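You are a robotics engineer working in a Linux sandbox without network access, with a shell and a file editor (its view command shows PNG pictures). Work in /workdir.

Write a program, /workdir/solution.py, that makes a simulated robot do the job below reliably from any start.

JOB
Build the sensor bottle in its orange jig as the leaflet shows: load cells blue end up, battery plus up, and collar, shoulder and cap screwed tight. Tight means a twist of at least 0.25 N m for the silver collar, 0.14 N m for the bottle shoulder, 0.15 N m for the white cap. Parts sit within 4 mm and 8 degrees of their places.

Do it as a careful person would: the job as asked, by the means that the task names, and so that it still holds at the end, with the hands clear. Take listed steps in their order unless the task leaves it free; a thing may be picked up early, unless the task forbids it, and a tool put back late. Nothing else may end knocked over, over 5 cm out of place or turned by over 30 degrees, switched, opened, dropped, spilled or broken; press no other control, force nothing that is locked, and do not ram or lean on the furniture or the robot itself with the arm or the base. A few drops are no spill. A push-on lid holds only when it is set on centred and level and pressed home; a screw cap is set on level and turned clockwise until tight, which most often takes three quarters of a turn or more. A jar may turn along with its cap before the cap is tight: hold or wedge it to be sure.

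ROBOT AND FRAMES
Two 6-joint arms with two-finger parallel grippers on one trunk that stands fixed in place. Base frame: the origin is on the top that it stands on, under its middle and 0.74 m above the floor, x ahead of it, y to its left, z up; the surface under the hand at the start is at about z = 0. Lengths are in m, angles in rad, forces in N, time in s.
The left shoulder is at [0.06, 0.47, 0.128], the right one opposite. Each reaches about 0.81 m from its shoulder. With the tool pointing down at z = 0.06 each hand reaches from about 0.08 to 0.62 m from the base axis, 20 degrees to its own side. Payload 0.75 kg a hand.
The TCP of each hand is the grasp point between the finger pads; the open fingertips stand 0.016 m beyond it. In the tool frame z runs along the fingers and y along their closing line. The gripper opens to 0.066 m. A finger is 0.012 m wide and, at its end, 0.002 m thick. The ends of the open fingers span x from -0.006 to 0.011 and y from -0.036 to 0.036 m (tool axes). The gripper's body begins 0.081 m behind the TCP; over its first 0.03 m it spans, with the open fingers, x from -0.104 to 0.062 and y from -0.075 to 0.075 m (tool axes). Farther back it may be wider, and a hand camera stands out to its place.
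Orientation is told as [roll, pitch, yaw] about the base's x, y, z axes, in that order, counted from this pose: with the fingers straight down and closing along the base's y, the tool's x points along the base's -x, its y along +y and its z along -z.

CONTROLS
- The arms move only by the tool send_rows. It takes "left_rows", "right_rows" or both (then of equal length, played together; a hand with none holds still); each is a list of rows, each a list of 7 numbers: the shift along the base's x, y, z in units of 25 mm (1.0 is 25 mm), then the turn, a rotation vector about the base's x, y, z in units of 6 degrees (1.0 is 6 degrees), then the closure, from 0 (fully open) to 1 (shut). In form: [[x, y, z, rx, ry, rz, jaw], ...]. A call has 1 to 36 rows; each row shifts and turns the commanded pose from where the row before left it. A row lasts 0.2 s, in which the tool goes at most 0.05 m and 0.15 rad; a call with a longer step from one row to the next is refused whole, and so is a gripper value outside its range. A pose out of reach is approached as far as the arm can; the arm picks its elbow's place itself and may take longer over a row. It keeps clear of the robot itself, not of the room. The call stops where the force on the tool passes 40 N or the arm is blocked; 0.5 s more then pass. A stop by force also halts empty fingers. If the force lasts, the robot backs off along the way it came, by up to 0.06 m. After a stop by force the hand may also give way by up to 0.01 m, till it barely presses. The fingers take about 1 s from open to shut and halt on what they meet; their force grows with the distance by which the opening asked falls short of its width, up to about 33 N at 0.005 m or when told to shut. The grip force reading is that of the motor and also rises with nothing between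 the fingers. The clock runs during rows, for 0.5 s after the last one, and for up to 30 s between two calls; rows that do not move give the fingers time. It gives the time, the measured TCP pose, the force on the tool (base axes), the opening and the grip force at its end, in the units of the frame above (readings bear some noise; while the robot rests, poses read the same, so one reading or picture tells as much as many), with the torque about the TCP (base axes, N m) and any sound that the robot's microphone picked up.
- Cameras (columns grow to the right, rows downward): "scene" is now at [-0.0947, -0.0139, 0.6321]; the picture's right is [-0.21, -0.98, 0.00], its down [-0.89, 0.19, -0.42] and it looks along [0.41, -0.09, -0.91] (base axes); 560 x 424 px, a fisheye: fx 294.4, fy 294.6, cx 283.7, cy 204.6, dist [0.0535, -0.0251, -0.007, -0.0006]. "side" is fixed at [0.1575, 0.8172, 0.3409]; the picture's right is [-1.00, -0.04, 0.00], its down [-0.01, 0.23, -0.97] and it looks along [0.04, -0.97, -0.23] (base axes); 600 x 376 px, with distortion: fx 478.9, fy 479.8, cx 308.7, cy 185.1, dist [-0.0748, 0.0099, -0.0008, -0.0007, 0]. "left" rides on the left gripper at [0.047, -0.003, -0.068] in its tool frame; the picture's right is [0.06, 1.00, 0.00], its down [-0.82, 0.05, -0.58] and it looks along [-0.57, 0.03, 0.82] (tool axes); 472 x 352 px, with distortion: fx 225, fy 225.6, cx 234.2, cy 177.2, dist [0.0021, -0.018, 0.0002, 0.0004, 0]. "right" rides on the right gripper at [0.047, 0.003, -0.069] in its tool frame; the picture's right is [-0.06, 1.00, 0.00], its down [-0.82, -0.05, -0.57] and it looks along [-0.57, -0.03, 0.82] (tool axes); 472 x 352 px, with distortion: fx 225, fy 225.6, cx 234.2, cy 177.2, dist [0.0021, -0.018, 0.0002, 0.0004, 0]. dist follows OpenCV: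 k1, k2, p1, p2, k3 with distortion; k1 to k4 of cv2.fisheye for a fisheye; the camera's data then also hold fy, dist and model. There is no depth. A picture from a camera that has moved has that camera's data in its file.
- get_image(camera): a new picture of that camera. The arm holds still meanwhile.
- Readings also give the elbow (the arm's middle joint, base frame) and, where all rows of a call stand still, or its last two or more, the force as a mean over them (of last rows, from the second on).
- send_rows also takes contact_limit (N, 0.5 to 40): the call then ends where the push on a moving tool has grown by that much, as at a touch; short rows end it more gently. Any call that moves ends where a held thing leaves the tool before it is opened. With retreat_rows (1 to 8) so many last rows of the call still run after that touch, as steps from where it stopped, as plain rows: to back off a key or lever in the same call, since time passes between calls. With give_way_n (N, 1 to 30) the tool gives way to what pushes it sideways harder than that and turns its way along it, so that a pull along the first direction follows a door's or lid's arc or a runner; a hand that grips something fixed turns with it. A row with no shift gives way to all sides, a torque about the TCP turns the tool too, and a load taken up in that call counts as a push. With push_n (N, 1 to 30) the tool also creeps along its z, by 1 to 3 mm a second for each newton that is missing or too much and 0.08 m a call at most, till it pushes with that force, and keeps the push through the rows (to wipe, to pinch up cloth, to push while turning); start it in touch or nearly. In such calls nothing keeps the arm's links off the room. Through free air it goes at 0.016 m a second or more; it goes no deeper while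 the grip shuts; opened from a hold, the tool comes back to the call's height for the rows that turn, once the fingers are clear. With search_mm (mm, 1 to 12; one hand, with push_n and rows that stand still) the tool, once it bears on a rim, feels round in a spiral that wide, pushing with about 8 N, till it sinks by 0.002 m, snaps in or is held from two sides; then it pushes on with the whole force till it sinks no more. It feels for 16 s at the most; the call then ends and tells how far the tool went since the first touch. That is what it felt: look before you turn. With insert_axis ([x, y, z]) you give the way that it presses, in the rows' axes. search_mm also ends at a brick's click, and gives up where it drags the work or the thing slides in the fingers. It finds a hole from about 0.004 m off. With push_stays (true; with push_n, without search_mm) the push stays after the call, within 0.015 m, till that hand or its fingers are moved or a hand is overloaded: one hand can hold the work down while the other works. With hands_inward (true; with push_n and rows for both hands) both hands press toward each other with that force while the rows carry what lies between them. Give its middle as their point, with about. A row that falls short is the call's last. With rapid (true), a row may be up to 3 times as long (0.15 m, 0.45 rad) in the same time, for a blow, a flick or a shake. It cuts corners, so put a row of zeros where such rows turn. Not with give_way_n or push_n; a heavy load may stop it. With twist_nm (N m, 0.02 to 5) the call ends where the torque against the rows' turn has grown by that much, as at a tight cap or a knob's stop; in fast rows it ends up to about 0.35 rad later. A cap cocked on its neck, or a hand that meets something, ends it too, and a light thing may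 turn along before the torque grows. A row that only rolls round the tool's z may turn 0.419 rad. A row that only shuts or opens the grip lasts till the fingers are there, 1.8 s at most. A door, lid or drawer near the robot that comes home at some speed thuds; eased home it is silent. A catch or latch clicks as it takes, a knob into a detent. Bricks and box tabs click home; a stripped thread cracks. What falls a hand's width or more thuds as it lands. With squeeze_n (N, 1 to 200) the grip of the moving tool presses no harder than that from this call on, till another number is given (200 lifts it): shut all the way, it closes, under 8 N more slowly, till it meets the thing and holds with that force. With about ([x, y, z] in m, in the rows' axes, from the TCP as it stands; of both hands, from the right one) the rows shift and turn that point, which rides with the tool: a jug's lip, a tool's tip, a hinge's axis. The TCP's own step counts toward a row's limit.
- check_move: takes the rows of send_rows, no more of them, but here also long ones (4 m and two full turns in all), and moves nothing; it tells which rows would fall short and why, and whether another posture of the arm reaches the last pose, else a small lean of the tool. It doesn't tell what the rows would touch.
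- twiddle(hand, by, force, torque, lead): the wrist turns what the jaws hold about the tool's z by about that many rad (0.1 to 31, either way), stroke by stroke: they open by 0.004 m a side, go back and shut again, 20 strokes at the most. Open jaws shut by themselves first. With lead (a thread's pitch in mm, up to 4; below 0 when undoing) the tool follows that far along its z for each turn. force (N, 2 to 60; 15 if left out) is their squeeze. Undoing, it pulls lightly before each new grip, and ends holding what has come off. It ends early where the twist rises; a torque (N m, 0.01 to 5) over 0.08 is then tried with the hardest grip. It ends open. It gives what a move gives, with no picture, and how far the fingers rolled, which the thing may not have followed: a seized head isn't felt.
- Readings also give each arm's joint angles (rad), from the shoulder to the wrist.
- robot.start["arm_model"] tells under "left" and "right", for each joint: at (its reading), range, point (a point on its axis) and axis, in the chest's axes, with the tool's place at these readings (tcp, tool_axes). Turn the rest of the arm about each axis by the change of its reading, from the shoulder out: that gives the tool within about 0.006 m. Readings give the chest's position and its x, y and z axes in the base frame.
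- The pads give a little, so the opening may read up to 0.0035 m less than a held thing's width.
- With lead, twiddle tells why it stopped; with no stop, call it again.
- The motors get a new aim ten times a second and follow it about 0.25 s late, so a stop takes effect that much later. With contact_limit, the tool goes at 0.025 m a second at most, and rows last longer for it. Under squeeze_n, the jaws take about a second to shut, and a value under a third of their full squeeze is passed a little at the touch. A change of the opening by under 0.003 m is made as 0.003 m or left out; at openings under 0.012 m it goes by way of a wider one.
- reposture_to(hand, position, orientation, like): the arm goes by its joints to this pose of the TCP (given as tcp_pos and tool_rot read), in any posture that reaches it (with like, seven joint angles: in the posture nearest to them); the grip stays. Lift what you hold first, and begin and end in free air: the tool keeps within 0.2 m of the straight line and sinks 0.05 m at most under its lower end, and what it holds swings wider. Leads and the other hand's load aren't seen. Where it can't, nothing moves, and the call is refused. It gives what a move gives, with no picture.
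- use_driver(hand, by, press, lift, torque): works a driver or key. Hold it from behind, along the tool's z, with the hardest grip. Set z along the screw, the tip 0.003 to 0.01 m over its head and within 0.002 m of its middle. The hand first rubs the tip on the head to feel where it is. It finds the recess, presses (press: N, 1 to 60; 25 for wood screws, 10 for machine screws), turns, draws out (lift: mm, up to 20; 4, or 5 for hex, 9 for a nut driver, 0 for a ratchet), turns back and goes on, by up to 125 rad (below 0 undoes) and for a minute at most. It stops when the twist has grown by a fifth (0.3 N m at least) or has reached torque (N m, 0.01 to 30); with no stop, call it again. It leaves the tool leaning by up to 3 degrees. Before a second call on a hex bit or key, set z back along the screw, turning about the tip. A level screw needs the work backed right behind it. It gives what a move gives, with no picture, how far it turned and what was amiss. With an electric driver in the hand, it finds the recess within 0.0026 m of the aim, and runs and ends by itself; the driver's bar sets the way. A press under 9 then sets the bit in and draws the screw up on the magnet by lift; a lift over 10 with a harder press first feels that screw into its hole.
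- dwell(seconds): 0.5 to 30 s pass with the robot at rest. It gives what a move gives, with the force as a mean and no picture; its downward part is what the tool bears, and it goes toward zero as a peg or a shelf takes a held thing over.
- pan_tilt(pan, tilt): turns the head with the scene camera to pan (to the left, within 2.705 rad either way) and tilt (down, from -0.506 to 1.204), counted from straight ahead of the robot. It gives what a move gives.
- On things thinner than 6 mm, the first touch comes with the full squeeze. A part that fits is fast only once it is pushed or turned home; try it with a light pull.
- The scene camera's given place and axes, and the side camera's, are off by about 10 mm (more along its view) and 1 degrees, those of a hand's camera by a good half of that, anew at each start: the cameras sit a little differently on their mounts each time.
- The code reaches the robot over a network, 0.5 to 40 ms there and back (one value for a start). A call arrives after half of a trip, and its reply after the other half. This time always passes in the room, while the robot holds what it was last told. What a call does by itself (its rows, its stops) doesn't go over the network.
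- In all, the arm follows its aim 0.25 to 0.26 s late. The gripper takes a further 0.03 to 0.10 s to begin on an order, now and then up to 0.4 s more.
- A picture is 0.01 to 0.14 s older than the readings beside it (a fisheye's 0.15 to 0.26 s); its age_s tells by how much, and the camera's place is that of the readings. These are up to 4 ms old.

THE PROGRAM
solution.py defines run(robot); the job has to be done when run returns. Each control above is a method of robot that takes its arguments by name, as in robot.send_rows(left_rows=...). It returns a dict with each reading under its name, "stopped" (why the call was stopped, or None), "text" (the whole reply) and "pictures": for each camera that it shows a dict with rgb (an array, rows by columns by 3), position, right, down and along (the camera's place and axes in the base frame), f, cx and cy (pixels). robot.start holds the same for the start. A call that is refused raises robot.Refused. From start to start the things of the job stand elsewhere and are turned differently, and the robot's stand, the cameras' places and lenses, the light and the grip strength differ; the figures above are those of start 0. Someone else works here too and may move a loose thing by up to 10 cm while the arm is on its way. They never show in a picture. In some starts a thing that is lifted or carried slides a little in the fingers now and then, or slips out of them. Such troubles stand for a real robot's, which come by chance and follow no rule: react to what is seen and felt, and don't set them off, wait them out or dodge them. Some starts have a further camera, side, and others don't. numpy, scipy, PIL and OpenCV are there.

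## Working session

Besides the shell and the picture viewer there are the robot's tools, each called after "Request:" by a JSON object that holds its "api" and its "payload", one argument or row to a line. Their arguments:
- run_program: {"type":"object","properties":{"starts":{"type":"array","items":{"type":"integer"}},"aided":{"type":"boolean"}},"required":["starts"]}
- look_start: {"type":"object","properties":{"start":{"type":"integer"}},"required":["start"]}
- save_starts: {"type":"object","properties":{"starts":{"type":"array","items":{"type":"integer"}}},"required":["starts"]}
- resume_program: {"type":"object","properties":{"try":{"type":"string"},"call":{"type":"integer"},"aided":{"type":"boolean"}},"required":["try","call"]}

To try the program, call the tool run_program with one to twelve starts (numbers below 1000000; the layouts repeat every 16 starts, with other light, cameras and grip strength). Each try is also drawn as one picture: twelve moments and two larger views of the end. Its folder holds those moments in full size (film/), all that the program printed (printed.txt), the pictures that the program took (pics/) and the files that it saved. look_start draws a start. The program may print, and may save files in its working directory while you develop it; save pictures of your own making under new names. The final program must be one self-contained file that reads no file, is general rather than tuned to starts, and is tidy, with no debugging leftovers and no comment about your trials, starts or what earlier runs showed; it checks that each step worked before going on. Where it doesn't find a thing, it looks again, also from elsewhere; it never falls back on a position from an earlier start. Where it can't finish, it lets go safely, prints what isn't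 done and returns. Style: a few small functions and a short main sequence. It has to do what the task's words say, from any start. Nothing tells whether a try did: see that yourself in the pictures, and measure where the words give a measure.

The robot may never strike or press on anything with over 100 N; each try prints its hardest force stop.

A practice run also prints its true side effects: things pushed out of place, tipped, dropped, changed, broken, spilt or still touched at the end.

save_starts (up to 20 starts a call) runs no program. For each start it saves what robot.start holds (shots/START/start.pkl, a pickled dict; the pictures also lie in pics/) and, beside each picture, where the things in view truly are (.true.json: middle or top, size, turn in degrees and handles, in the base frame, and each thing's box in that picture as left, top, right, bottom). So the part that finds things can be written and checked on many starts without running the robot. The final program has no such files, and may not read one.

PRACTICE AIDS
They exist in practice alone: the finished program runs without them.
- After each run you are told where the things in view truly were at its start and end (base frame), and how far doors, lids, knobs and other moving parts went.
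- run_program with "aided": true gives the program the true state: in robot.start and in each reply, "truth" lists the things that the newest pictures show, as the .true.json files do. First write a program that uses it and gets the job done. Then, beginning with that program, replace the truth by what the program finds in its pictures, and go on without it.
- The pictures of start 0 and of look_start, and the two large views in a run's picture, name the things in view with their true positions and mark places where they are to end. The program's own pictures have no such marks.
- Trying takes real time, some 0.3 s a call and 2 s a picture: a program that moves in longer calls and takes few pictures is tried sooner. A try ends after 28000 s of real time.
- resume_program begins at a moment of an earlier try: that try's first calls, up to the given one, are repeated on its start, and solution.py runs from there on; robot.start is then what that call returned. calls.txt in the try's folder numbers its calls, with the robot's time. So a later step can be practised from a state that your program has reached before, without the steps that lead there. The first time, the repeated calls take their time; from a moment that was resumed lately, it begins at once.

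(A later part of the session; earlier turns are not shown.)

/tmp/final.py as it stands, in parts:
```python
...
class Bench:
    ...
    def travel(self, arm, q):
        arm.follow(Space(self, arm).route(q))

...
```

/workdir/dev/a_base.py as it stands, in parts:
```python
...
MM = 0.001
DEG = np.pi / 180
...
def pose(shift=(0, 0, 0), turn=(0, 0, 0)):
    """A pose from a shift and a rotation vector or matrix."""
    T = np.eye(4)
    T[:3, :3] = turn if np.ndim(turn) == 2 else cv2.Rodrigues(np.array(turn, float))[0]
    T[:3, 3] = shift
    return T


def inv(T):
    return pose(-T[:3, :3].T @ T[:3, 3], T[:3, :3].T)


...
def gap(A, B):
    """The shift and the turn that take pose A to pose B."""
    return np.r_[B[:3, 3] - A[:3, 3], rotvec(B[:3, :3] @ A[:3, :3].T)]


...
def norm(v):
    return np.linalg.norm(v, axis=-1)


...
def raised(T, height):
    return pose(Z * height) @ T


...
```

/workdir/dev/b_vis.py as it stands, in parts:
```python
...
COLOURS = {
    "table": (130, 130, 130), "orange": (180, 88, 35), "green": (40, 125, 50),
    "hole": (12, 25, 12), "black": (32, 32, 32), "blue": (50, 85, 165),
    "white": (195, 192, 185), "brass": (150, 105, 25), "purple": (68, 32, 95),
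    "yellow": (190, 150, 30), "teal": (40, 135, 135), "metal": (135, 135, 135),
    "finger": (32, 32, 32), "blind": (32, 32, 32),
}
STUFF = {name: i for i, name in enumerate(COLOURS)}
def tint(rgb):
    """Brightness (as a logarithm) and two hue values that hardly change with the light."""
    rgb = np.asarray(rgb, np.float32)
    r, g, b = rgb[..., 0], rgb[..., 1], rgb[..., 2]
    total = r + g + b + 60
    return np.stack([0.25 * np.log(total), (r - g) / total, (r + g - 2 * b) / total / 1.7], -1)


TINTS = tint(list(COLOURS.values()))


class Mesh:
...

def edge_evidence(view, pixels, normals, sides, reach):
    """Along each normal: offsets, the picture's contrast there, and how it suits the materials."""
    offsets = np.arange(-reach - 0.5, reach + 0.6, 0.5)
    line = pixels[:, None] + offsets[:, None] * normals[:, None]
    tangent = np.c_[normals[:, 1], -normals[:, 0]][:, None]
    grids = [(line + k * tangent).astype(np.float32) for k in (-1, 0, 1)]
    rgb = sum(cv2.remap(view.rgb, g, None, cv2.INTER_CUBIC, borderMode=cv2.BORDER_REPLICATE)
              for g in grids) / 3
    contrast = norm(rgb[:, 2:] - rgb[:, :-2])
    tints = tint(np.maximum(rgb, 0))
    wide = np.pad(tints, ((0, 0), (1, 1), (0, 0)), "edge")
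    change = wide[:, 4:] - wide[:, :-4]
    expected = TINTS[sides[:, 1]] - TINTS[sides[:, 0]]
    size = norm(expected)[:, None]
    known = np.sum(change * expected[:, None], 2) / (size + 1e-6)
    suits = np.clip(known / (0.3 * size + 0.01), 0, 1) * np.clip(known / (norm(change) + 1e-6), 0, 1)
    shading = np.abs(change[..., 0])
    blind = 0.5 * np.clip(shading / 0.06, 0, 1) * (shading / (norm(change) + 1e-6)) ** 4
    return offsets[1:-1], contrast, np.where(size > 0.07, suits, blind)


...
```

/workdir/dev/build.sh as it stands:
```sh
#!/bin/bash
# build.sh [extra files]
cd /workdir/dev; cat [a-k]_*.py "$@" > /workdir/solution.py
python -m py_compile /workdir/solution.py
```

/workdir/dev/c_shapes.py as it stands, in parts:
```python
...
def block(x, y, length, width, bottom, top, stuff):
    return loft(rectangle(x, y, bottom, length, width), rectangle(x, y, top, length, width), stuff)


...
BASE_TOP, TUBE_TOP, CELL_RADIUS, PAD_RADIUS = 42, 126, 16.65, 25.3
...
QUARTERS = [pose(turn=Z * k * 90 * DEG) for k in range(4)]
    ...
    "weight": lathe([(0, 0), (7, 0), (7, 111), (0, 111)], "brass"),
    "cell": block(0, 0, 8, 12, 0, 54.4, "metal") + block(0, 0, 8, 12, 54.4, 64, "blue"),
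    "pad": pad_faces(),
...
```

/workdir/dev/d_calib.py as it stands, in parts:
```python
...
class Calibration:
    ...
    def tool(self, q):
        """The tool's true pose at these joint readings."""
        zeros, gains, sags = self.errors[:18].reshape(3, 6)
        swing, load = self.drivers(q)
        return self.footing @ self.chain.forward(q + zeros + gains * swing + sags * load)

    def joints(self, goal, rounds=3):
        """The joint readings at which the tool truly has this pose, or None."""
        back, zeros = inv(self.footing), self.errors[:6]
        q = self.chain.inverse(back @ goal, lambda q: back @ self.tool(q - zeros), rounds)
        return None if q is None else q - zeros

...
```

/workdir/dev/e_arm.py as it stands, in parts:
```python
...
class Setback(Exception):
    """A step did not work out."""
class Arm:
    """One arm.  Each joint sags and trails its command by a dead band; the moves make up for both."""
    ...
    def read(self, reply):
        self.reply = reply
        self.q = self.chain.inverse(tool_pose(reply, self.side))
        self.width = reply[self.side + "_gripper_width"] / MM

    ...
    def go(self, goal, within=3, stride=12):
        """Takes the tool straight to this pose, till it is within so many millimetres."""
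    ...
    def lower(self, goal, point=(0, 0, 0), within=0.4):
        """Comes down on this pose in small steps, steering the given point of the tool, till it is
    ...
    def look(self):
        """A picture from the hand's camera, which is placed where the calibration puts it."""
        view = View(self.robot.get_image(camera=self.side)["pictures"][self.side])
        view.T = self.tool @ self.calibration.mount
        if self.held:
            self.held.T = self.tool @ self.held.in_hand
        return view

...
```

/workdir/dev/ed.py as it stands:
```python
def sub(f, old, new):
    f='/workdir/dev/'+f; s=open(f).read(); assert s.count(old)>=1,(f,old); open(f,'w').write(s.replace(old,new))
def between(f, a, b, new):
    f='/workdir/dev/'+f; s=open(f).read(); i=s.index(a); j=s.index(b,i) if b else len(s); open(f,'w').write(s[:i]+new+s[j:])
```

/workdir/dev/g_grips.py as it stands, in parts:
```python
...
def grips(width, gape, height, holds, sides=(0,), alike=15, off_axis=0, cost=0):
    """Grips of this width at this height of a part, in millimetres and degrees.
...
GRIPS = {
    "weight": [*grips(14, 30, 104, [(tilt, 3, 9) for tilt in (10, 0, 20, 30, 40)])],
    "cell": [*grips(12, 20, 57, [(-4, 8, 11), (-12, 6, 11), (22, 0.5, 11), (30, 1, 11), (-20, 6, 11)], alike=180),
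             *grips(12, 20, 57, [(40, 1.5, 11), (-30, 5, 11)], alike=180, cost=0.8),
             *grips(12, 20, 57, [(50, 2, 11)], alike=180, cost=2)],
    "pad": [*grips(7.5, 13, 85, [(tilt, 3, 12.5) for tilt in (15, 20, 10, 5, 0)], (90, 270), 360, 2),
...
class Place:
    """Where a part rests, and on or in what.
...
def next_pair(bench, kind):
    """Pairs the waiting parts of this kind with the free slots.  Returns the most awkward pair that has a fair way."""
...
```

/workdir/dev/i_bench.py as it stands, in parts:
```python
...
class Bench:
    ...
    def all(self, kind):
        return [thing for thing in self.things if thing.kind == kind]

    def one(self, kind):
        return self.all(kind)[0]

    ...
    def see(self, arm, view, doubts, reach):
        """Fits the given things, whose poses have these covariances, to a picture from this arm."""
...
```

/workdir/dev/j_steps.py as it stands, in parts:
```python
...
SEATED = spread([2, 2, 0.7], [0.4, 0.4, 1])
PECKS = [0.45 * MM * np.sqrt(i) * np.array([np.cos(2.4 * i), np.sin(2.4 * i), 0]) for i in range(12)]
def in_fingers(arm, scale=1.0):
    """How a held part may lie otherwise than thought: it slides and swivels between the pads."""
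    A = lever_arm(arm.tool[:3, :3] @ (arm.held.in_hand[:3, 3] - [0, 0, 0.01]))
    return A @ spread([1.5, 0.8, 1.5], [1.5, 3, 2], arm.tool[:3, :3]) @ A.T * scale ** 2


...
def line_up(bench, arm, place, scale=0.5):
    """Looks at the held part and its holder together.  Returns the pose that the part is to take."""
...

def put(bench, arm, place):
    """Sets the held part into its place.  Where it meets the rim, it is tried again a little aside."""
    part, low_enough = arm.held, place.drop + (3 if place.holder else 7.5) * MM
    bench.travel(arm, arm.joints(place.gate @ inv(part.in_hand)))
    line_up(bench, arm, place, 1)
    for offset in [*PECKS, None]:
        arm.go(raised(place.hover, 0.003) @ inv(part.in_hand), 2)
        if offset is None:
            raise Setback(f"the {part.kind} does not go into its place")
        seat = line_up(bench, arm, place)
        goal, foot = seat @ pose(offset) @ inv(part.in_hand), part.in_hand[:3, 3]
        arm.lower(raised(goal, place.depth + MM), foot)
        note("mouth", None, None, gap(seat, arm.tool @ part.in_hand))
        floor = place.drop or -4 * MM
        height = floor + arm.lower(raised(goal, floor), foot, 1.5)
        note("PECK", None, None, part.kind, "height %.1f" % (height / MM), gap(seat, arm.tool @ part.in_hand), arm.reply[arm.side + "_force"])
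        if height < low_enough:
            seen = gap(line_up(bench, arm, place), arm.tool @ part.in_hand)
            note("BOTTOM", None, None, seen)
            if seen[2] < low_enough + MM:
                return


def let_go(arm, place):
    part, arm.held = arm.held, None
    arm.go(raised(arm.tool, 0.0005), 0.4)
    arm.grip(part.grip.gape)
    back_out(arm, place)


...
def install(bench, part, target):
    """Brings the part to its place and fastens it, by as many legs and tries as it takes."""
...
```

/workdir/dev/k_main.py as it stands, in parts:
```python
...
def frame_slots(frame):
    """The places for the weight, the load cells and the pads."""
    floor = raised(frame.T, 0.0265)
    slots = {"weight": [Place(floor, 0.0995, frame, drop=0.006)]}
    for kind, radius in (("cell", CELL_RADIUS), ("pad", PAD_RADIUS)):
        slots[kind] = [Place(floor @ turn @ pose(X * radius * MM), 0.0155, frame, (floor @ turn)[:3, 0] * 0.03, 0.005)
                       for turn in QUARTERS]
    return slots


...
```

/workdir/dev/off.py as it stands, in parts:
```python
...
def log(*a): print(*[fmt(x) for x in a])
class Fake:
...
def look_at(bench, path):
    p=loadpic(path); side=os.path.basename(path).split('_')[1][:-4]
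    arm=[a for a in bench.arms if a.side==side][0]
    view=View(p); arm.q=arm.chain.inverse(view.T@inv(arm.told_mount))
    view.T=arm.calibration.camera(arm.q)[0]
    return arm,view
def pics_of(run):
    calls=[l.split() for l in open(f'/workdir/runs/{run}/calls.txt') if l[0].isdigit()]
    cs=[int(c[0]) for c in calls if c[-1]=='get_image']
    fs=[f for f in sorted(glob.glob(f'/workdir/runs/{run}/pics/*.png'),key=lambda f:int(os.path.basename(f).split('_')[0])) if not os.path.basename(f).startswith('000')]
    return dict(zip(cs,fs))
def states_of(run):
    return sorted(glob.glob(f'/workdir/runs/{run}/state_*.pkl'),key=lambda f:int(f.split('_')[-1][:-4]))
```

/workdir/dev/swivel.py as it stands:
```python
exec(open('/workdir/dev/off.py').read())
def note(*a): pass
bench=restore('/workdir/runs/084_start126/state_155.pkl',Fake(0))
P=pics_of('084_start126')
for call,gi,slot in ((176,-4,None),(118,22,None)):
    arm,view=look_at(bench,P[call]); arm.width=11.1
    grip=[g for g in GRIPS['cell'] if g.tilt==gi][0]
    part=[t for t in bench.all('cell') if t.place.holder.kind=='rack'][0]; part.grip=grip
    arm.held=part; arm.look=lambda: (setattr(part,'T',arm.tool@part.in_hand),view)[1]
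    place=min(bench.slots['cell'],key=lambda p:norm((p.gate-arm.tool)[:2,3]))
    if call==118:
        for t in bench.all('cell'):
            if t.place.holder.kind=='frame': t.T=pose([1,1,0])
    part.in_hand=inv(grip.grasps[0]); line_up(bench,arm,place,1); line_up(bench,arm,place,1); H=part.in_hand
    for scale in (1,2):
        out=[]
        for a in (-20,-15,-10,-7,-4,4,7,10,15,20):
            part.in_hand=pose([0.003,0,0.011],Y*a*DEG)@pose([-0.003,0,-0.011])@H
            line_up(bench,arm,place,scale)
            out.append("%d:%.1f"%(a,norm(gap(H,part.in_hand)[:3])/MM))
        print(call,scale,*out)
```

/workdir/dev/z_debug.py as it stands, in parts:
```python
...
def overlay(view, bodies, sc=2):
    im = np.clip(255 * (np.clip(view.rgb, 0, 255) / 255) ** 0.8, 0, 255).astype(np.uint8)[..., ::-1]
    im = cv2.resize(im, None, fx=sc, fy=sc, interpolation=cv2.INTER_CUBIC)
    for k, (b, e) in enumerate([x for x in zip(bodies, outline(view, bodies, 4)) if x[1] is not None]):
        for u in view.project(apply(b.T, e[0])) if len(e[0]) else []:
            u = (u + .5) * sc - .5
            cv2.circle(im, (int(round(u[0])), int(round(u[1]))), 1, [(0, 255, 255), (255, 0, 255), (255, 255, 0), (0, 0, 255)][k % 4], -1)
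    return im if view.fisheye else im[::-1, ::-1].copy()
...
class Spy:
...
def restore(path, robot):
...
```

```bash
cd /workdir/dev; for r in /workdir/runs/081_* /workdir/runs/07[0-6]_*; do [ -f $r/log.txt ] && { echo -n "$(basename $r): "; grep -E "PECK|PLACED" $r/log.txt | awk '$2=="PECK"{n++; k=$3} $2=="PLACED"{ if(n>1) printf "%s:%d ", k, n; n=0} END{print ""}'; }; done
python - <<'E'
from ed import *
old=open("j_steps.py").read()
a=old.index("def put(bench, arm, place):"); b=old.index("def let_go(")
new='''def find_swivel(bench, arm):
    """Looks how far the held part has swivelled between the pads."""
    part, view, pivot, bodies = arm.held, arm.look(), pose(Z * 0.01), []
    for angle in range(-20, 21, 2):
        part.T = arm.tool @ pivot @ pose(turn=Y * angle * DEG) @ inv(pivot) @ part.in_hand
        bodies.append(bench.see(arm, view, {part: in_fingers(arm, 0.3)}, 4)[part])
    best = max(bodies, key=lambda body: body.match * body.count)
    note("SWIVEL", view, [best], part.kind, gap(arm.tool @ part.in_hand, view.T @ best.T))
    if best.match > 0.6:
        part.in_hand = inv(arm.tool) @ view.T @ best.T


def peck(bench, arm, place, offset):
    """Lowers the held part onto its place, aside by the offset.  Returns whether it has gone in."""
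    part, low_enough = arm.held, place.drop + (3 if place.holder else 7.5) * MM
    arm.go(raised(place.hover, 0.003) @ inv(part.in_hand), 2)
    seat = line_up(bench, arm, place)
    goal, foot = seat @ pose(offset) @ inv(part.in_hand), part.in_hand[:3, 3]
    arm.lower(raised(goal, place.depth + MM), foot)
    note("mouth", None, None, gap(seat, arm.tool @ part.in_hand))
    floor = place.drop or -4 * MM
    height = floor + arm.lower(raised(goal, floor), foot, 1.5)
    note("PECK", None, None, part.kind, "height %.1f" % (height / MM), gap(seat, arm.tool @ part.in_hand), arm.reply[arm.side + "_force"])
    return height < low_enough and gap(line_up(bench, arm, place), arm.tool @ part.in_hand)[2] < low_enough + MM


def put(bench, arm, place):
    """Sets the held part into its place.  Where it meets the rim, it is tried again a little aside."""
    part = arm.held
    bench.travel(arm, arm.joints(place.gate @ inv(part.in_hand)))
    line_up(bench, arm, place, 1)
    for i, offset in enumerate(PECKS):
        if peck(bench, arm, place, offset):
            return
        arm.go(raised(place.hover, 0.003) @ inv(part.in_hand), 2)
        if i % 4 == 2:
            arm.go(place.gate @ inv(part.in_hand))
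            find_swivel(bench, arm)
    raise Setback(f"the {part.kind} does not go into its place")


'''
open("j_steps.py","w").write(old[:a]+new+old[b:])
sub("g_grips.py",'''    "cell": [*grips(12, 20, 57, [(-4, 8, 11), (-12, 6, 11), (22, 0.5, 11), (30, 1, 11), (-20, 6, 11)], alike=180),
             *grips(12, 20, 57, [(40, 1.5, 11), (-30, 5, 11)], alike=180, cost=0.8),
''','''    "cell": [*grips(12, 20, 57, [(22, 0.5, 11), (30, 1, 11)], alike=180, cost=0.2),
             *grips(12, 20, 57, [(-4, 8, 11), (-12, 6, 11), (-20, 6, 11), (40, 1.5, 11), (-30, 5, 11)],
                    alike=180, cost=0.45),
''')
sub("k_main.py",'''    for kind, radius in (("cell", CELL_RADIUS), ("pad", PAD_RADIUS)):
        slots[kind] = [Place(floor @ turn @ pose(X * radius * MM), 0.0155, frame, (floor @ turn)[:3, 0] * 0.03, 0.005)
                       for turn in QUARTERS]
''','''    for kind, radius, rise in (("cell", CELL_RADIUS, 0.008), ("pad", PAD_RADIUS, 0)):
        seats = [floor @ turn @ pose(X * radius * MM) for turn in QUARTERS]
        slots[kind] = [Place(T, 0.0155, frame, T[:3, :3] @ [0.03, 0, rise], 0.005) for T in seats]
''')
sub("swivel.py","for scale in (1,2):","for scale in (1,):")
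sub("swivel.py","            line_up(bench,arm,place,scale)\n","            find_swivel(bench,arm)\n")
E
time python swivel.py
```

```text
081_start36: pad:7 pad:2 shoulder:3 
081_start75: cell:2 pad:2 pad:6 collar:2 shoulder:3 
081_start83: shoulder:3 
081_start85: cell:2 shoulder:2 
070_start107: 
071_start107: 
072_start107: 
073_start107: 
074_start107: 
075_start107: 
076_start107: 
176 1 -20:0.9 -15:1.4 -10:1.7 -7:2.6 -4:1.7 4:1.8 7:2.7 10:5.1 15:5.1 20:4.9
118 1 -20:0.4 -15:0.4 -10:0.4 -7:0.3 -4:0.3 4:0.2 7:0.3 10:0.3 15:0.6 20:0.8
real	0m8.133s
user	0m8.236s
sys	0m0.080s
```

```bash
cd /workdir/dev; cat >> swivel.py <<'E'
    pivot=pose([0.003,0,0.011])
    for a in range(-12,13,2):
        part.T=arm.tool@pivot@pose(turn=Y*a*DEG)@inv(pivot)@H
        b=bench.see(arm,view,{part:in_fingers(arm,0.3)},4)[part]
        print(a,"%.2f %d"%(b.match,b.count),np.round(gap(H,inv(arm.tool)@view.T@b.T)[:3]/MM,1))
E
sed -i 's/for a in (-20,-15,-10,-7,-4,4,7,10,15,20):/for a in ():/' swivel.py; python swivel.py; grep -E "PECK|PLACED|plan|line_up|mouth" /workdir/runs/081_start36/log.txt | awk '/plan pad/{p=1} /plan collar/{p=0} p' | cut -c1-200 | head -60
```

```text
176 1
-12 0.69 33 [-11.8  -0.1  -1.5]
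-10 0.81 40 [-9.7 -0.  -1.1]
-8 0.79 42 [-7.8 -0.  -0.7]
-6 0.80 44 [-5.7 -0.  -0.4]
-4 0.73 42 [-3.9 -0.  -0.3]
-2 0.89 50 [-1.7  0.  -0.2]
0 0.89 50 [-0. -0.  0.]
2 0.85 49 [1.8 0.  0.1]
4 0.89 49 [3.7 0.1 0.1]
6 0.70 46 [ 5.2  0.1 -0.1]
8 0.63 42 [ 5.4  0.1 -0.1]
10 0.48 35 [10.1  0.  -0.6]
12 0.39 29 [12.7  0.  -0.7]
118 1
-12 0.70 58 [-11.3  -0.9   2.7]
-10 0.67 56 [-9.4 -0.8  2.5]
-8 0.72 67 [-7.5 -0.7  2.1]
-6 0.81 76 [-5.  -0.1  1.4]
-4 0.92 92 [-0.6 -0.  -0.1]
-2 0.91 91 [-0.1 -0.  -0.1]
0 0.94 92 [ 0.  0. -0.]
2 0.97 94 [ 0.2 -0.   0. ]
4 0.86 87 [ 2.7  0.  -1. ]
6 0.79 81 [ 5.1  0.1 -2.1]
8 0.79 86 [ 6.7  0.1 -2.9]
10 0.77 87 [ 8.3  0.1 -3.8]
12 0.72 83 [ 9.8  0.1 -4.7]
 305 plan pad 1.80 left w8 t20 -> direct
 328 line_up frame [[0.3 0.5 0.1] mm [-0.1 -0.1 -0.1] deg] pad [[-0.5 -2.7 -1.8] mm [-2.3  0.5  0.8] deg] 0.64/120 0.84/149
 331 line_up frame [[-0.2  1.  -0. ] mm [-0.1  0.3  0.1] deg] pad [[-0.   0.6 -0.2] mm [0.1 0.  0.8] deg] 0.58/115 0.75/137
 339 mouth [[-0.2  0.3 16.6] mm [-0.3  0.2  0. ] deg]
 344 PECK pad height 2.4 [[0.7 1.6 2.4] mm [0.1 0.1 0.4] deg] [7.2, -14.6, 2.5]
 345 line_up frame [[0.2 2.1 0.4] mm [ 0.2 -0.   0.2] deg] pad [[ 0.  -0.9  0. ] mm [-0.6  0.   0.5] deg] 0.51/120 0.71/122
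 356 plan pad 1.29 left w8 t15 -> direct
 376 line_up frame [[-0.6  2.7 -0.4] mm [-0.1 -0.2  0.1] deg] pad [[0.7 1.  0.4] mm [-0.  -0.5  0.8] deg] 0.56/118 0.85/136
 378 line_up frame [[-0.2  1.1  0.2] mm [-0.5  0.   0.1] deg] pad [[-0.7 -0.4  0.4] mm [-0.3  0.5 -0.4] deg] 0.72/106 0.77/123
 380 mouth [[-0.9 -1.2 16.5] mm [ 0.4  0.4 -0.3] deg]
 385 PECK pad height 16.5 [[ 0.5 -1.6 16.5] mm [-0.9 -0.5 -0.1] deg] [-1.1, 3.1, 8.6]
 387 line_up frame [[-0.7  2.1 -0.1] mm [-0.2  0.1  0. ] deg] pad [[-0.7  0.2  0.1] mm [0.2 0.3 0.5] deg] 0.70/109 0.60/104
 389 mouth [[-0.3 -1.6 16.9] mm [ 0.4  0.2 -0.4] deg]
 394 PECK pad height 16.4 [[ 0.9 -1.4 16.4] mm [-0.8 -0.6 -0. ] deg] [-1.2, 4.5, 7.8]
 396 line_up frame [[0.1 1.8 0.3] mm [-0.4  0.1  0.1] deg] pad [[-0.3  0.3  0.1] mm [0.2 0.  0.5] deg] 0.65/95 0.60/109
 399 mouth [[-0.9 -0.8 16.2] mm [ 1.   0.1 -0. ] deg]
 404 PECK pad height 15.3 [[ 1.8 -1.2 15.3] mm [-0.7 -0.8 -0.1] deg] [1.8, -4.7, 12.3]
 406 line_up frame [[0.2 1.5 0.5] mm [-0.4  0.1  0.1] deg] pad [[-1.7  0.5  0.1] mm [0.3 1.1 0.3] deg] 0.70/91 0.63/105
 407 mouth [[-1.2 -1.2 16.3] mm [ 1.   1.1 -0.4] deg]
 413 PECK pad height 16.2 [[ 0.1 -0.6 16.2] mm [-0.9 -0.5  0.1] deg] [-2.0, 3.4, 10.2]
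 418 line_up frame [[0.  1.6 0.3] mm [ 0.1  0.1 -0. ] deg] pad [[-0.6 -0.   0.1] mm [0.  0.3 0.1] deg] 0.60/105 0.72/117
 424 mouth [[-0.7 -0.2 16.6] mm [ 0.1  0.2 -0.4] deg]
 430 PECK pad height 15.5 [[ 1.1 -0.8 15.5] mm [-0.7 -0.5 -0.1] deg] [-3.6, 10.1, 4.5]
 433 line_up frame [[ 0.6  1.7 -0.4] mm [ 0.1 -0.2  0.4] deg] pad [[-0.6  0.4  0.1] mm [ 0.2  0.4 -0. ] deg] 0.67/95 0.57/104
 435 mouth [[ 0.9  0.  16.2] mm [ 0.7  0.4 -0.4] deg]
 437 PECK pad height 3.0 [[0.4 2.  3. ] mm [ 0.6  0.4 -0.2] deg] [6.6, -14.8, 1.0]
 438 line_up frame [[-0.6  2.2  0.2] mm [0.1 0.3 0.2] deg] pad [[-0.2 -0.4 -0. ] mm [-0.3  0.1  0.2] deg] 0.59/110 0.78/133
 449 PLACED pad [[1.4 3.1 0.7] mm [ 0.1 -0.4 -0.3] deg] [([0.305, -0.044, 0.072], 89.0, 0)] [([0.305, -0.07, 0.066], -90.0, 0)]
 449 plan pad 1.11 right w8 t15 -> direct
 474 line_up frame [[ 0.3  0.8 -0. ] mm [ 0.1 -0.3 -0.2] deg] pad [[-1.1  0.8 -1.7] mm [ 0.2  1.7 -0.7] deg] 0.66/136 0.87/152
 476 line_up frame [[0.4 1.4 0.6] mm [-0.1 -0.3 -0. ] deg] pad [[ 0.1 -0.1 -0.1] mm [-0.  -0.2  0.2] deg] 0.62/95 0.71/137
 482 mouth [[ 0.4  1.1 15.9] mm [ 0.   0.1 -0.2] deg]
 486 PECK pad height 15.9 [[ 0.8  1.4 15.9] mm [ 1.  -0.6 -0.2] deg] [1.0, -0.6, 15.3]
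 488 line_up frame [[-0.3  0.2  0.5] mm [-0.3 -0.2 -0.3] deg] pad [[ 0.1  0.3 -0.2] mm [ 0.2 -0.2  0.5] deg] 0.73/86 0.77/160
 493 mouth [[ 0.9  1.8 16.3] mm [ 0.3 -0.4  0.1] deg]
 498 PECK pad height 3.5 [[-1.1  0.6  3.5] mm [0.  0.  0.1] deg] [0.8, 1.8, 3.1]
 499 line_up frame [[-0.1  0.6  0.7] mm [-0.  -0.3  0. ] deg] pad [[ 0.8 -0.3 -0.1] mm [-0.2 -0.5 -0.1] deg] 0.73/92 0.67/153
 508 PLACED pad [[-1.3  0.2  1.2] mm [-0.1 -0.   1.2] deg] [([0.305, -0.096, 0.072], -90.0, 0)] [([0.305, -0.07, 0.066], -90.0, 0)]
 508 plan pad 0.86 left w8 t15 -> direct
 524 line_up frame [[-0.   1.4  0.1] mm [ 0.  -0.2  0.1] deg] pad [[-0.9  0.2  0.7] mm [0.  0.9 0.4] deg] 0.53/109 0.85/132
 527 line_up frame [[-0.2  1.   0.3] mm [-0.2  0.4  0.1] deg] pad [[-0.1 -0.4  0. ] mm [-0.4  0.2 -0.6] deg] 0.60/81 0.70/136
 543 mouth [[ 0.6 -1.1 14.7] mm [-0.1 -0.1 -0.4] deg]
 546 PECK pad height 4.6 [[-0.5 -0.6  4.6] mm [ 0.1  0.1 -0.2] deg] [4.5, -10.6, 3.0]
 547 line_up frame [[0.1 1.6 0.2] mm [0.1 0.3 0. ] deg] pad [[-0.   0.9  0.1] mm [ 0.6 -0.   0.3] deg] 0.64/67 0.65/141
 559 PLACED pad [[ 0.9 -0.2 -0.1] mm [-0.3  0.4 -1.6] deg] [([0.28, -0.07, 0.072], 180.0, 0)] [([0.305, -0.07, 0.066], -90.0, 0)]
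```

```bash
cd /workdir/dev; cp b_vis.py old/b_vis_v2.py; cp c_shapes.py old/c_shapes_v2.py; python - <<'E'
from ed import *
sub("b_vis.py",'''    "finger": (32, 32, 32), "blind": (32, 32, 32),
''','''    "mirror": (135, 135, 135), "finger": (32, 32, 32), "blind": (32, 32, 32),
''')
sub("b_vis.py",'''TINTS = tint(list(COLOURS.values()))
''','''TINTS = tint(list(COLOURS.values()))
TINTS_BY_JIG = tint(list({**COLOURS, "mirror": (115, 90, 40)}.values()))
''')
sub("b_vis.py",'''    expected = TINTS[sides[:, 1]] - TINTS[sides[:, 0]]
    size = norm(expected)[:, None]
    known = np.sum(change * expected[:, None], 2) / (size + 1e-6)
    suits = np.clip(known / (0.3 * size + 0.01), 0, 1) * np.clip(known / (norm(change) + 1e-6), 0, 1)
    shading = np.abs(change[..., 0])
    blind = 0.5 * np.clip(shading / 0.06, 0, 1) * (shading / (norm(change) + 1e-6)) ** 4
    return offsets[1:-1], contrast, np.where(size > 0.07, suits, blind)
''','''    suits = [likelihood(change, looks[sides[:, 1]] - looks[sides[:, 0]]) for looks in (TINTS, TINTS_BY_JIG)]
    return offsets[1:-1], contrast, np.maximum(*suits)
''')
sub("b_vis.py",'''def edge_evidence(''','''def likelihood(change, expected):
    """How well each change of tint suits the expected one.  Where none is expected, a change of shade will do."""
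    size = norm(expected)[:, None]
    known = np.sum(change * expected[:, None], 2) / (size + 1e-6)
    suits = np.clip(known / (0.3 * size + 0.01), 0, 1) * np.clip(known / (norm(change) + 1e-6), 0, 1)
    shading = np.abs(change[..., 0])
    blind = 0.5 * np.clip(shading / 0.06, 0, 1) * (shading / (norm(change) + 1e-6)) ** 4
    return np.where(size > 0.07, suits, blind)


def edge_evidence(''')
sub("c_shapes.py",'block(0, 0, 8, 12, 0, 54.4, "metal")','block(0, 0, 8, 12, 0, 54.4, "mirror")')
E
cat > swivel2.py <<'E'
exec(open('/workdir/dev/off.py').read())
def note(*a): pass
keep=TINTS_BY_JIG
tiles=[]
for run in ['084_start126','081_start36','081_start75','081_start83','081_start85']:
    P=pics_of(run); L=[l.split() for l in open(f'/workdir/runs/{run}/log.txt')]
    for i,l in enumerate(L):
        if l[1]=='plan' and l[2]=='cell' and l[-1]=='direct':
            call=int(next(m for m in L[i:] if m[1]=='line_up')[0]); gi=int(l[6][1:])
            st=[s for s in states_of(run) if int(s.split('_')[-1][:-4])<=int(l[0])][-1]
            bench=restore(st,Fake(0))
            arm,view=look_at(bench,P[call]); arm.width=11.1
            grip=[g for g in GRIPS['cell'] if g.tilt==gi][0]
            part=[t for t in bench.all('cell') if t.place.holder.kind=='rack'][0]; part.grip=grip
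            arm.held=part; arm.look=lambda: (setattr(part,'T',arm.tool@part.in_hand),view)[1]
            place=min(bench.slots['cell'],key=lambda p:norm((p.gate-arm.tool)[:2,3]))
            row=[]
            for TINTS_BY_JIG in (TINTS,keep):
                part.in_hand=G=inv(grip.grasps[0]); line_up(bench,arm,place,1); H=part.in_hand
                b=bench.see(arm,arm.look(),{part:in_fingers(arm,0.01)},0)[part]
                row.append(overlay(view,[b])[280:560,400:560])
                out=[]
                for a in (-13,-7,7,13):
                    part.in_hand=pose([0.003,0,0.011],Y*a*DEG)@pose([-0.003,0,-0.011])@H
                    find_swivel(bench,arm); out.append("%.1f"%(gap(H,part.in_hand)[0]/MM))
                print(run,call,gi,"%.2f/%d"%(b.match,b.count),np.round(gap(G,H)[:3]/MM,1),*out)
            tiles.append(np.hstack(row))
tiles+=[tiles[0]*0]*(-len(tiles)%5)
cv2.imwrite('/tmp/m.png',np.vstack([np.hstack(tiles[i:i+5]) for i in range(0,len(tiles),5)]))
E
time python swivel2.py
```

```text
084_start126 118 22 0.96/97 [-0.4  0.2  0.3] 0.1 0.2 0.0 -0.0
084_start126 118 22 0.96/97 [-0.4  0.2  0.3] 0.1 0.2 0.0 -0.0
084_start126 176 -4 0.84/47 [-1.7 -0.7  0.3] -0.8 -2.7 -2.8 -2.8
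084_start126 176 -4 0.87/73 [-0.4 -0.8  1. ] 0.3 0.4 -0.2 -0.1
081_start36 149 22 0.91/132 [-0.7 -0.2 -1. ] 0.0 -0.0 -0.1 -0.1
081_start36 149 22 0.91/132 [-0.7 -0.2 -1. ] 0.0 -0.0 -0.1 -0.1
081_start36 199 22 0.92/98 [-0.7 -0.4 -0.1] -0.0 1.8 0.0 -0.2
081_start36 199 22 0.94/99 [-0.7 -0.4 -0.1] -0.0 -0.3 0.0 1.9
081_start36 236 22 0.94/113 [-0.2  0.1 -1.3] 0.2 -0.2 -0.0 -0.3
081_start36 236 22 0.94/114 [-0.2  0.1 -1.3] 0.2 -0.2 0.1 0.2
081_start36 275 -12 1.00/65 [ 0.  -1.4  0.5] 1.1 1.0 -2.9 -3.0
081_start36 275 -12 0.94/66 [-3.7 -1.5 -1.3] 5.2 5.0 4.9 4.8
081_start75 103 40 0.81/125 [0.9 1.  1.9] -0.1 -0.1 -0.1 -3.8
081_start75 103 40 0.81/125 [0.9 1.  1.9] -0.1 -0.1 -0.1 -3.8
081_start75 155 22 0.78/94 [0.2 0.6 0.3] -0.2 -0.2 -0.3 -0.1
081_start75 155 22 0.77/93 [0.2 0.6 0.3] -0.2 -0.2 -0.3 -0.1
081_start75 195 -4 0.83/52 [ 0.1  0.2 -0.5] -2.4 -2.4 -0.5 -0.6
081_start75 195 -4 0.93/71 [ 0.1 -0.  -0.5] 0.0 -2.4 -0.1 -0.2
081_start75 240 -4 0.96/53 [ 0.6 -0.  -0.6] 2.1 2.0 2.0 1.8
081_start75 240 -4 0.95/71 [-0.4 -0.8 -0.4] 0.5 -0.0 -0.5 -0.6
081_start83 156 -12 0.85/41 [-1.7 -0.2  0.5] -20.7 -2.3 -0.9 -1.0
081_start83 156 -12 0.83/52 [-3.4 -0.1 -0.4] -0.4 -0.4 -0.2 -0.3
081_start83 200 22 0.90/114 [ 0.   1.  -0.4] 0.0 -0.2 -0.1 -0.1
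081_start83 200 22 0.90/114 [ 0.   1.  -0.4] 0.0 -0.2 -0.1 -0.1
081_start83 246 22 0.88/114 [ 0.7 -1.   0.2] -0.2 0.1 -0.3 3.0
081_start83 246 22 0.88/114 [ 0.7 -1.   0.2] -0.2 0.1 3.0 3.0
081_start83 287 -4 0.87/64 [-4.2  0.6 -0.3] -0.0 4.6 4.6 4.3
081_start83 287 -4 0.90/63 [0.1 0.6 0.2] -1.4 -1.5 0.1 -0.1
081_start85 166 22 0.80/100 [0.3 1.  0. ] -0.2 -0.2 -0.2 -0.1
081_start85 166 22 0.81/101 [0.4 1.  0. ] -0.2 -0.2 -0.2 -0.3
081_start85 219 22 0.85/114 [ 1.  -0.3  0.3] -0.1 0.0 -0.2 -0.1
081_start85 219 22 0.85/114 [ 1.  -0.3  0.3] -0.1 0.0 -0.2 -0.1
081_start85 263 -12 0.89/59 [-0.5 -1.  -0.3] -0.2 -0.2 0.1 0.1
081_start85 263 -12 0.88/64 [-0.6 -0.8 -0.2] 0.1 0.0 -0.0 -0.1
081_start85 310 -4 0.96/74 [-4.3  0.6 -0.6] 0.4 3.1 5.8 5.7
081_start85 310 -4 0.97/83 [0.9 0.7 0.8] 0.5 0.4 0.0 -0.1
real	0m51.845s
user	0m51.933s
sys	0m0.068s
```

View /tmp/m.png

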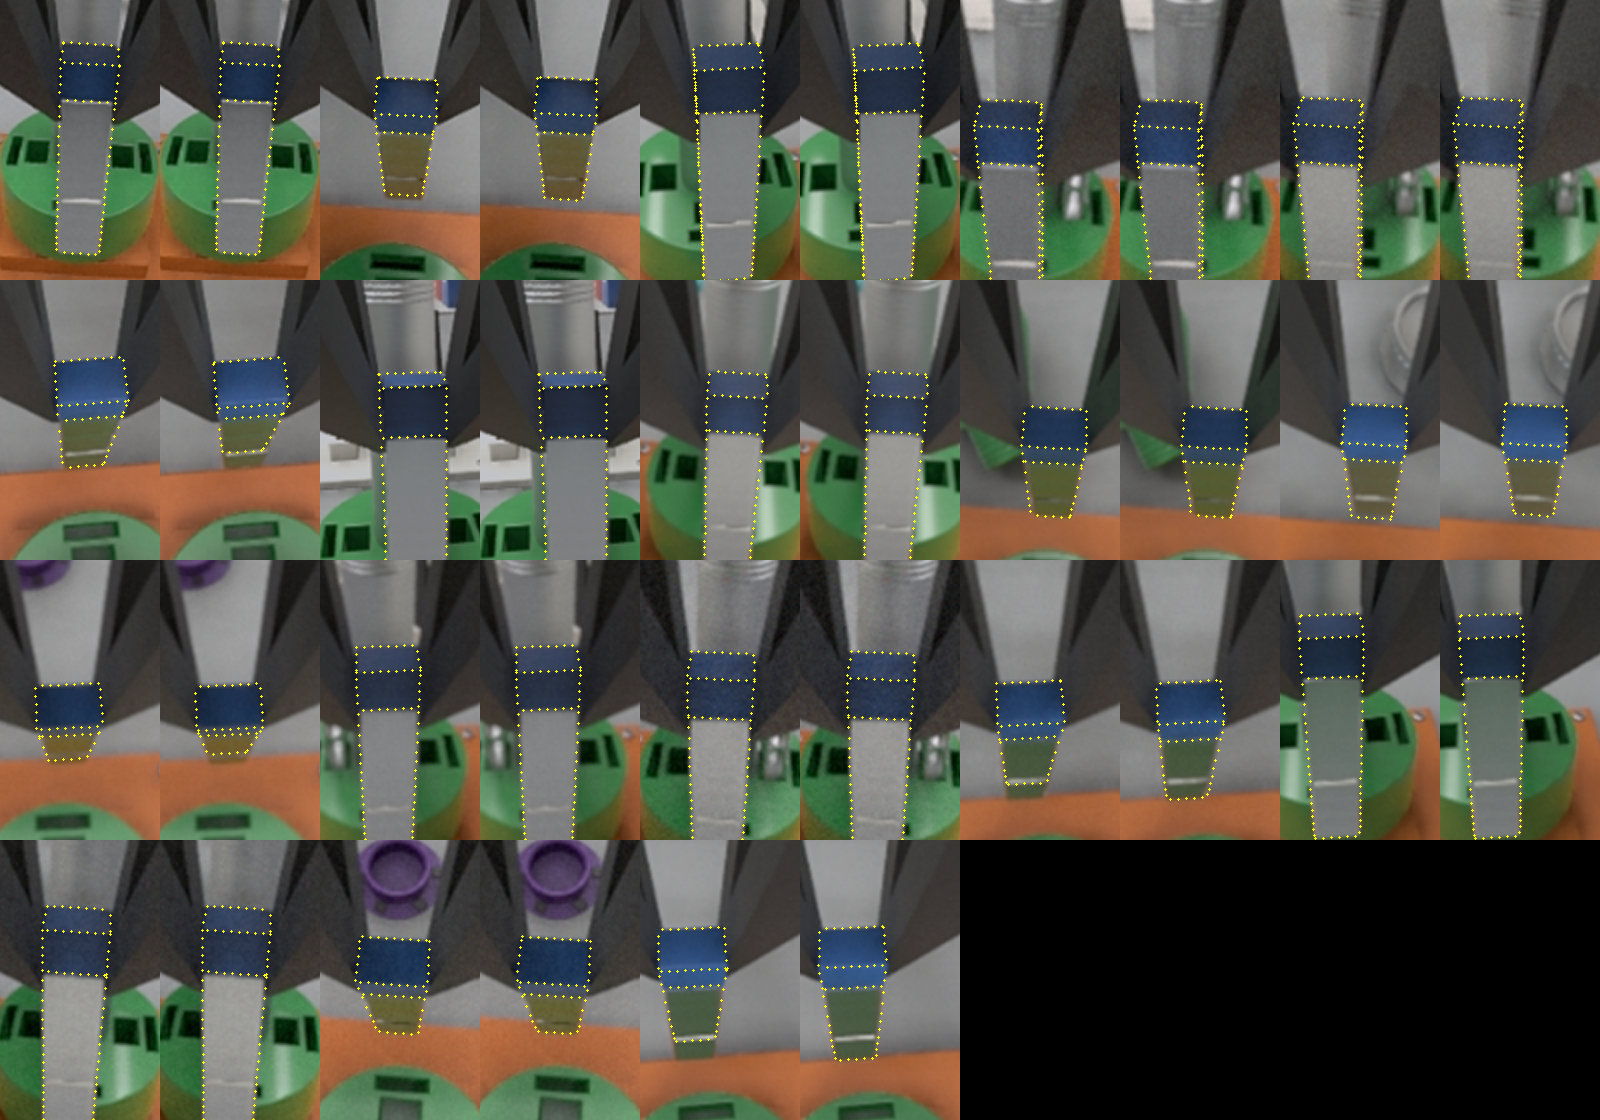

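```bash
cd /workdir/dev; python - <<'E'
s=open('swivel2.py').read()
a=s.index("            row=[]"); b=s.index("tiles+=")
s=s[:a]+'''            for TINTS_BY_JIG in (TINTS,keep):
                out=[]
                for scale,reach in ((1,8),(1,0),(0.5,6),(0.5,0),(0.3,5)):
                    part.in_hand=G=inv(grip.grasps[0]); arm.look()
                    b=bench.see(arm,view,{place.holder:SEATED,part:in_fingers(arm,scale)},reach)[part]
                    out.append("%.2f/%3d %5.1f |"%(b.match,b.count,gap(G,inv(arm.tool)@view.T@b.T)[0]/MM))
                if gi<0: print(run[4:],call,"%3d"%gi,*out)
'''
s=s.replace("l[-1]=='direct'","l[-1]=='direct' and l[6][1]=='-'")
open('swivel3.py','w').write(s)
E
time python swivel3.py
```

```text
start126 176  -4 0.84/ 48  -1.7 | 0.89/ 49  -1.7 | 0.83/ 47  -0.4 | 0.85/ 48  -0.4 | 0.87/ 50  -0.2 |
start126 176  -4 0.87/ 73  -0.4 | 0.87/ 73  -0.5 | 0.85/ 73  -0.3 | 0.85/ 73  -0.3 | 0.85/ 72  -0.2 |
start36 275 -12 0.98/ 80   0.0 | 0.98/ 64   0.1 | 0.92/ 70  -0.1 | 0.90/ 62  -0.1 | 0.90/ 60  -0.1 |
start36 275 -12 0.94/ 67  -3.7 | 0.96/ 68  -3.7 | 0.90/ 66  -0.5 | 0.96/ 70  -0.6 | 0.97/ 96  -0.3 |
start75 195  -4 0.83/ 52   0.1 | 0.83/ 52   0.1 | 0.83/ 52   0.1 | 0.84/ 53   0.1 | 0.64/ 40  -0.0 |
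start75 195  -4 0.93/ 69   0.1 | 0.93/ 70   0.1 | 0.91/ 70   0.0 | 0.93/ 71   0.0 | 0.76/ 60  -0.0 |
start75 240  -4 0.98/ 52   0.6 | 0.98/ 52   0.7 | 0.98/ 51   0.4 | 0.98/ 51   0.4 | 0.96/ 51  -0.0 |
start75 240  -4 0.98/ 73  -0.4 | 0.95/ 73  -0.4 | 0.98/ 76  -0.4 | 0.98/ 76  -0.4 | 0.96/ 68  -0.4 |
start83 156 -12 0.80/ 37  -1.7 | 0.87/ 48  -2.0 | 0.78/ 37  -0.6 | 0.75/ 44  -1.6 | 0.85/ 42  -0.3 |
start83 156 -12 0.84/ 53  -3.4 | 0.82/ 46  -2.1 | 0.82/ 53  -3.2 | 0.87/ 50  -1.7 | 0.80/ 46  -0.4 |
start83 287  -4 0.87/ 64  -4.2 | 0.90/ 61   0.2 | 0.92/ 66  -4.1 | 0.90/ 62   0.2 | 0.90/ 53  -0.1 |
start83 287  -4 0.90/ 64   0.1 | 0.91/ 64   0.1 | 0.85/ 64  -4.1 | 0.90/ 63   0.2 | 0.92/ 54   0.1 |
start85 263 -12 0.91/ 60  -0.5 | 0.89/ 59  -0.5 | 0.81/ 53  -0.4 | 0.80/ 52  -0.4 | 0.80/ 53  -0.4 |
start85 263 -12 0.92/ 67  -0.6 | 0.94/ 68  -0.6 | 0.91/ 66  -0.5 | 0.91/ 66  -0.5 | 0.88/ 62  -0.5 |
start85 310  -4 0.96/ 74  -4.3 | 0.93/ 79   1.0 | 0.98/ 70  -1.0 | 0.98/ 73  -1.0 | 0.98/ 71  -0.6 |
start85 310  -4 0.97/ 83   0.9 | 0.98/ 84   1.0 | 0.93/ 78   1.1 | 0.98/ 75  -0.9 | 1.00/ 74  -0.6 |
real	0m3.273s
user	0m3.428s
sys	0m0.044s
```

```bash
cd /workdir/dev; cp old/b_vis_v2.py b_vis.py; cp old/c_shapes_v2.py c_shapes.py; python - <<'E'
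from ed import *
old=open("j_steps.py").read()
a=old.index("def find_swivel("); b=old.index("def peck(")
new='''def find_swivel(bench, arm):
    """Looks whether the held part has swivelled far between the pads."""
    part, view, pivot, worths = arm.held, arm.look(), pose(Z * 0.01), {}
    for angle in range(-16, 17, 2):
        part.T = arm.tool @ pivot @ pose(turn=Y * angle * DEG) @ inv(pivot) @ part.in_hand
        body = bench.see(arm, view, {part: in_fingers(arm, 0.3)}, 4)[part]
        worths[body] = body.match * body.count * (1 if angle else 1.2)
    best = max(worths, key=worths.get)
    note("SWIVEL", view, [best], part.kind, gap(arm.tool @ part.in_hand, view.T @ best.T), [round(w) for w in worths.values()])
    part.in_hand = inv(arm.tool) @ view.T @ best.T


'''
open("j_steps.py","w").write(old[:a]+new+old[b:])
E
cat > tR.py <<'E'

STATE = "/workdir/runs/084_start126/state_155.pkl"
def recover(bench, part):
    raise SystemExit
_line_up = line_up
def line_up(bench, arm, place, scale=0.5):
    r = _line_up(bench, arm, place, scale)
    if scale == 1:
        p = pose([0.006, 0, 0.011])
        log("before", (arm.tool @ arm.held.in_hand)[:3, 3] / MM)
        arm.held.in_hand = p @ pose(turn=Y * 8 * DEG) @ inv(p) @ arm.held.in_hand
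        log("after", (arm.tool @ arm.held.in_hand)[:3, 3] / MM)
    return r
_follow = Arm.follow
def follow(self, path, stride=35):
    _follow(self, path, stride)
    if self.held: log("   follow foot", (self.tool @ self.held.in_hand)[:3, 3] / MM)
Arm.follow = follow
def run(robot):
    robot = Spy(robot)
    bench = restore(STATE, robot)
    for arm in bench.arms: arm.read(robot.start)
    for p in bench.slots["cell"]: p.gate = raised(p.gate, 0.008)
    install(bench, *next_pair(bench, "cell"))
E
./build.sh z_debug.py tR.py
```

```text
(no output)
```

Request:
{"api": "resume_program", "payload": {
  "try": "084_start126",
  "call": 155,
  "aided": true
}}

```text
start 126: the program ran to its end; ended at 364 s after 165 calls; force stops 0; side effects: none; picture: runs/086_start126/film.png
truly, at the start (base frame, m): load cell middle [0.125, 0.278, 0.038], turned 0.0 degrees; black grip pad middle [0.181, 0.277, 0.051], turned 180.0 degrees; load cell middle [0.125, 0.223, 0.038], turned 0.0 degrees; black grip pad middle [0.181, 0.222, 0.051], turned 180.0 degrees; load cell middle [0.125, 0.168, 0.038], turned 0.0 degrees; black grip pad middle [0.181, 0.168, 0.051], turned 180.0 degrees; load cell middle [0.125, 0.113, 0.038], turned 0.0 degrees; black grip pad middle [0.181, 0.112, 0.051], turned 180.0 degrees; brass weight middle [0.22, -0.125, 0.062], turned -90.0 degrees; purple sensor board middle [0.124, -0.317, 0.007], turned 20.0 degrees; yellow battery middle [-0.003, -0.129, 0.011], turned 166.0 degrees; teal light ring middle [0.284, -0.254, 0.005], turned -75.0 degrees; silver collar middle [0.313, 0.062, 0.015], turned 108.0 degrees; bottle shoulder middle [-0.073, -0.176, 0.025], turned -41.0 degrees; white cap middle [-0.064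, -0.322, 0.009], turned -86.0 degrees; oscilloscope scale knob middle [0.409, -0.545, 0.115], turned to 0.0 degrees (shut 0.0, open 270.0)
truly, at the end (base frame, m): load cell middle [0.155, -0.036, 0.058], turned -90.0 degrees; black grip pad middle [0.181, 0.277, 0.051], turned 180.0 degrees; load cell middle [0.125, 0.223, 0.038], turned 0.0 degrees; black grip pad middle [0.181, 0.222, 0.051], turned 180.0 degrees; load cell middle [0.138, -0.02, 0.058], turned 0.0 degrees; black grip pad middle [0.181, 0.168, 0.051], turned 180.0 degrees; load cell middle [0.125, 0.113, 0.038], turned 0.0 degrees; black grip pad middle [0.181, 0.112, 0.051], turned 180.0 degrees; brass weight middle [0.155, -0.019, 0.082], turned -75.0 degrees; purple sensor board middle [0.124, -0.317, 0.007], turned 20.0 degrees; yellow battery middle [-0.003, -0.129, 0.011], turned 166.0 degrees; teal light ring middle [0.284, -0.254, 0.005], turned -75.0 degrees; silver collar middle [0.313, 0.062, 0.015], turned 108.0 degrees; bottle shoulder middle [-0.073, -0.176, 0.025], turned -41.0 degrees; white cap middle [-0.064, -0.322, 0.009], turned -86.0 degrees; bottle frame middle [0.155, -0.02, 0.066], turned -90.0 degrees
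truly, parts that move: oscilloscope scale knob turns from 0 (shut) to 270 (open) degrees: 0 at the start, 0 to 0 on the way, 0 at the end
```

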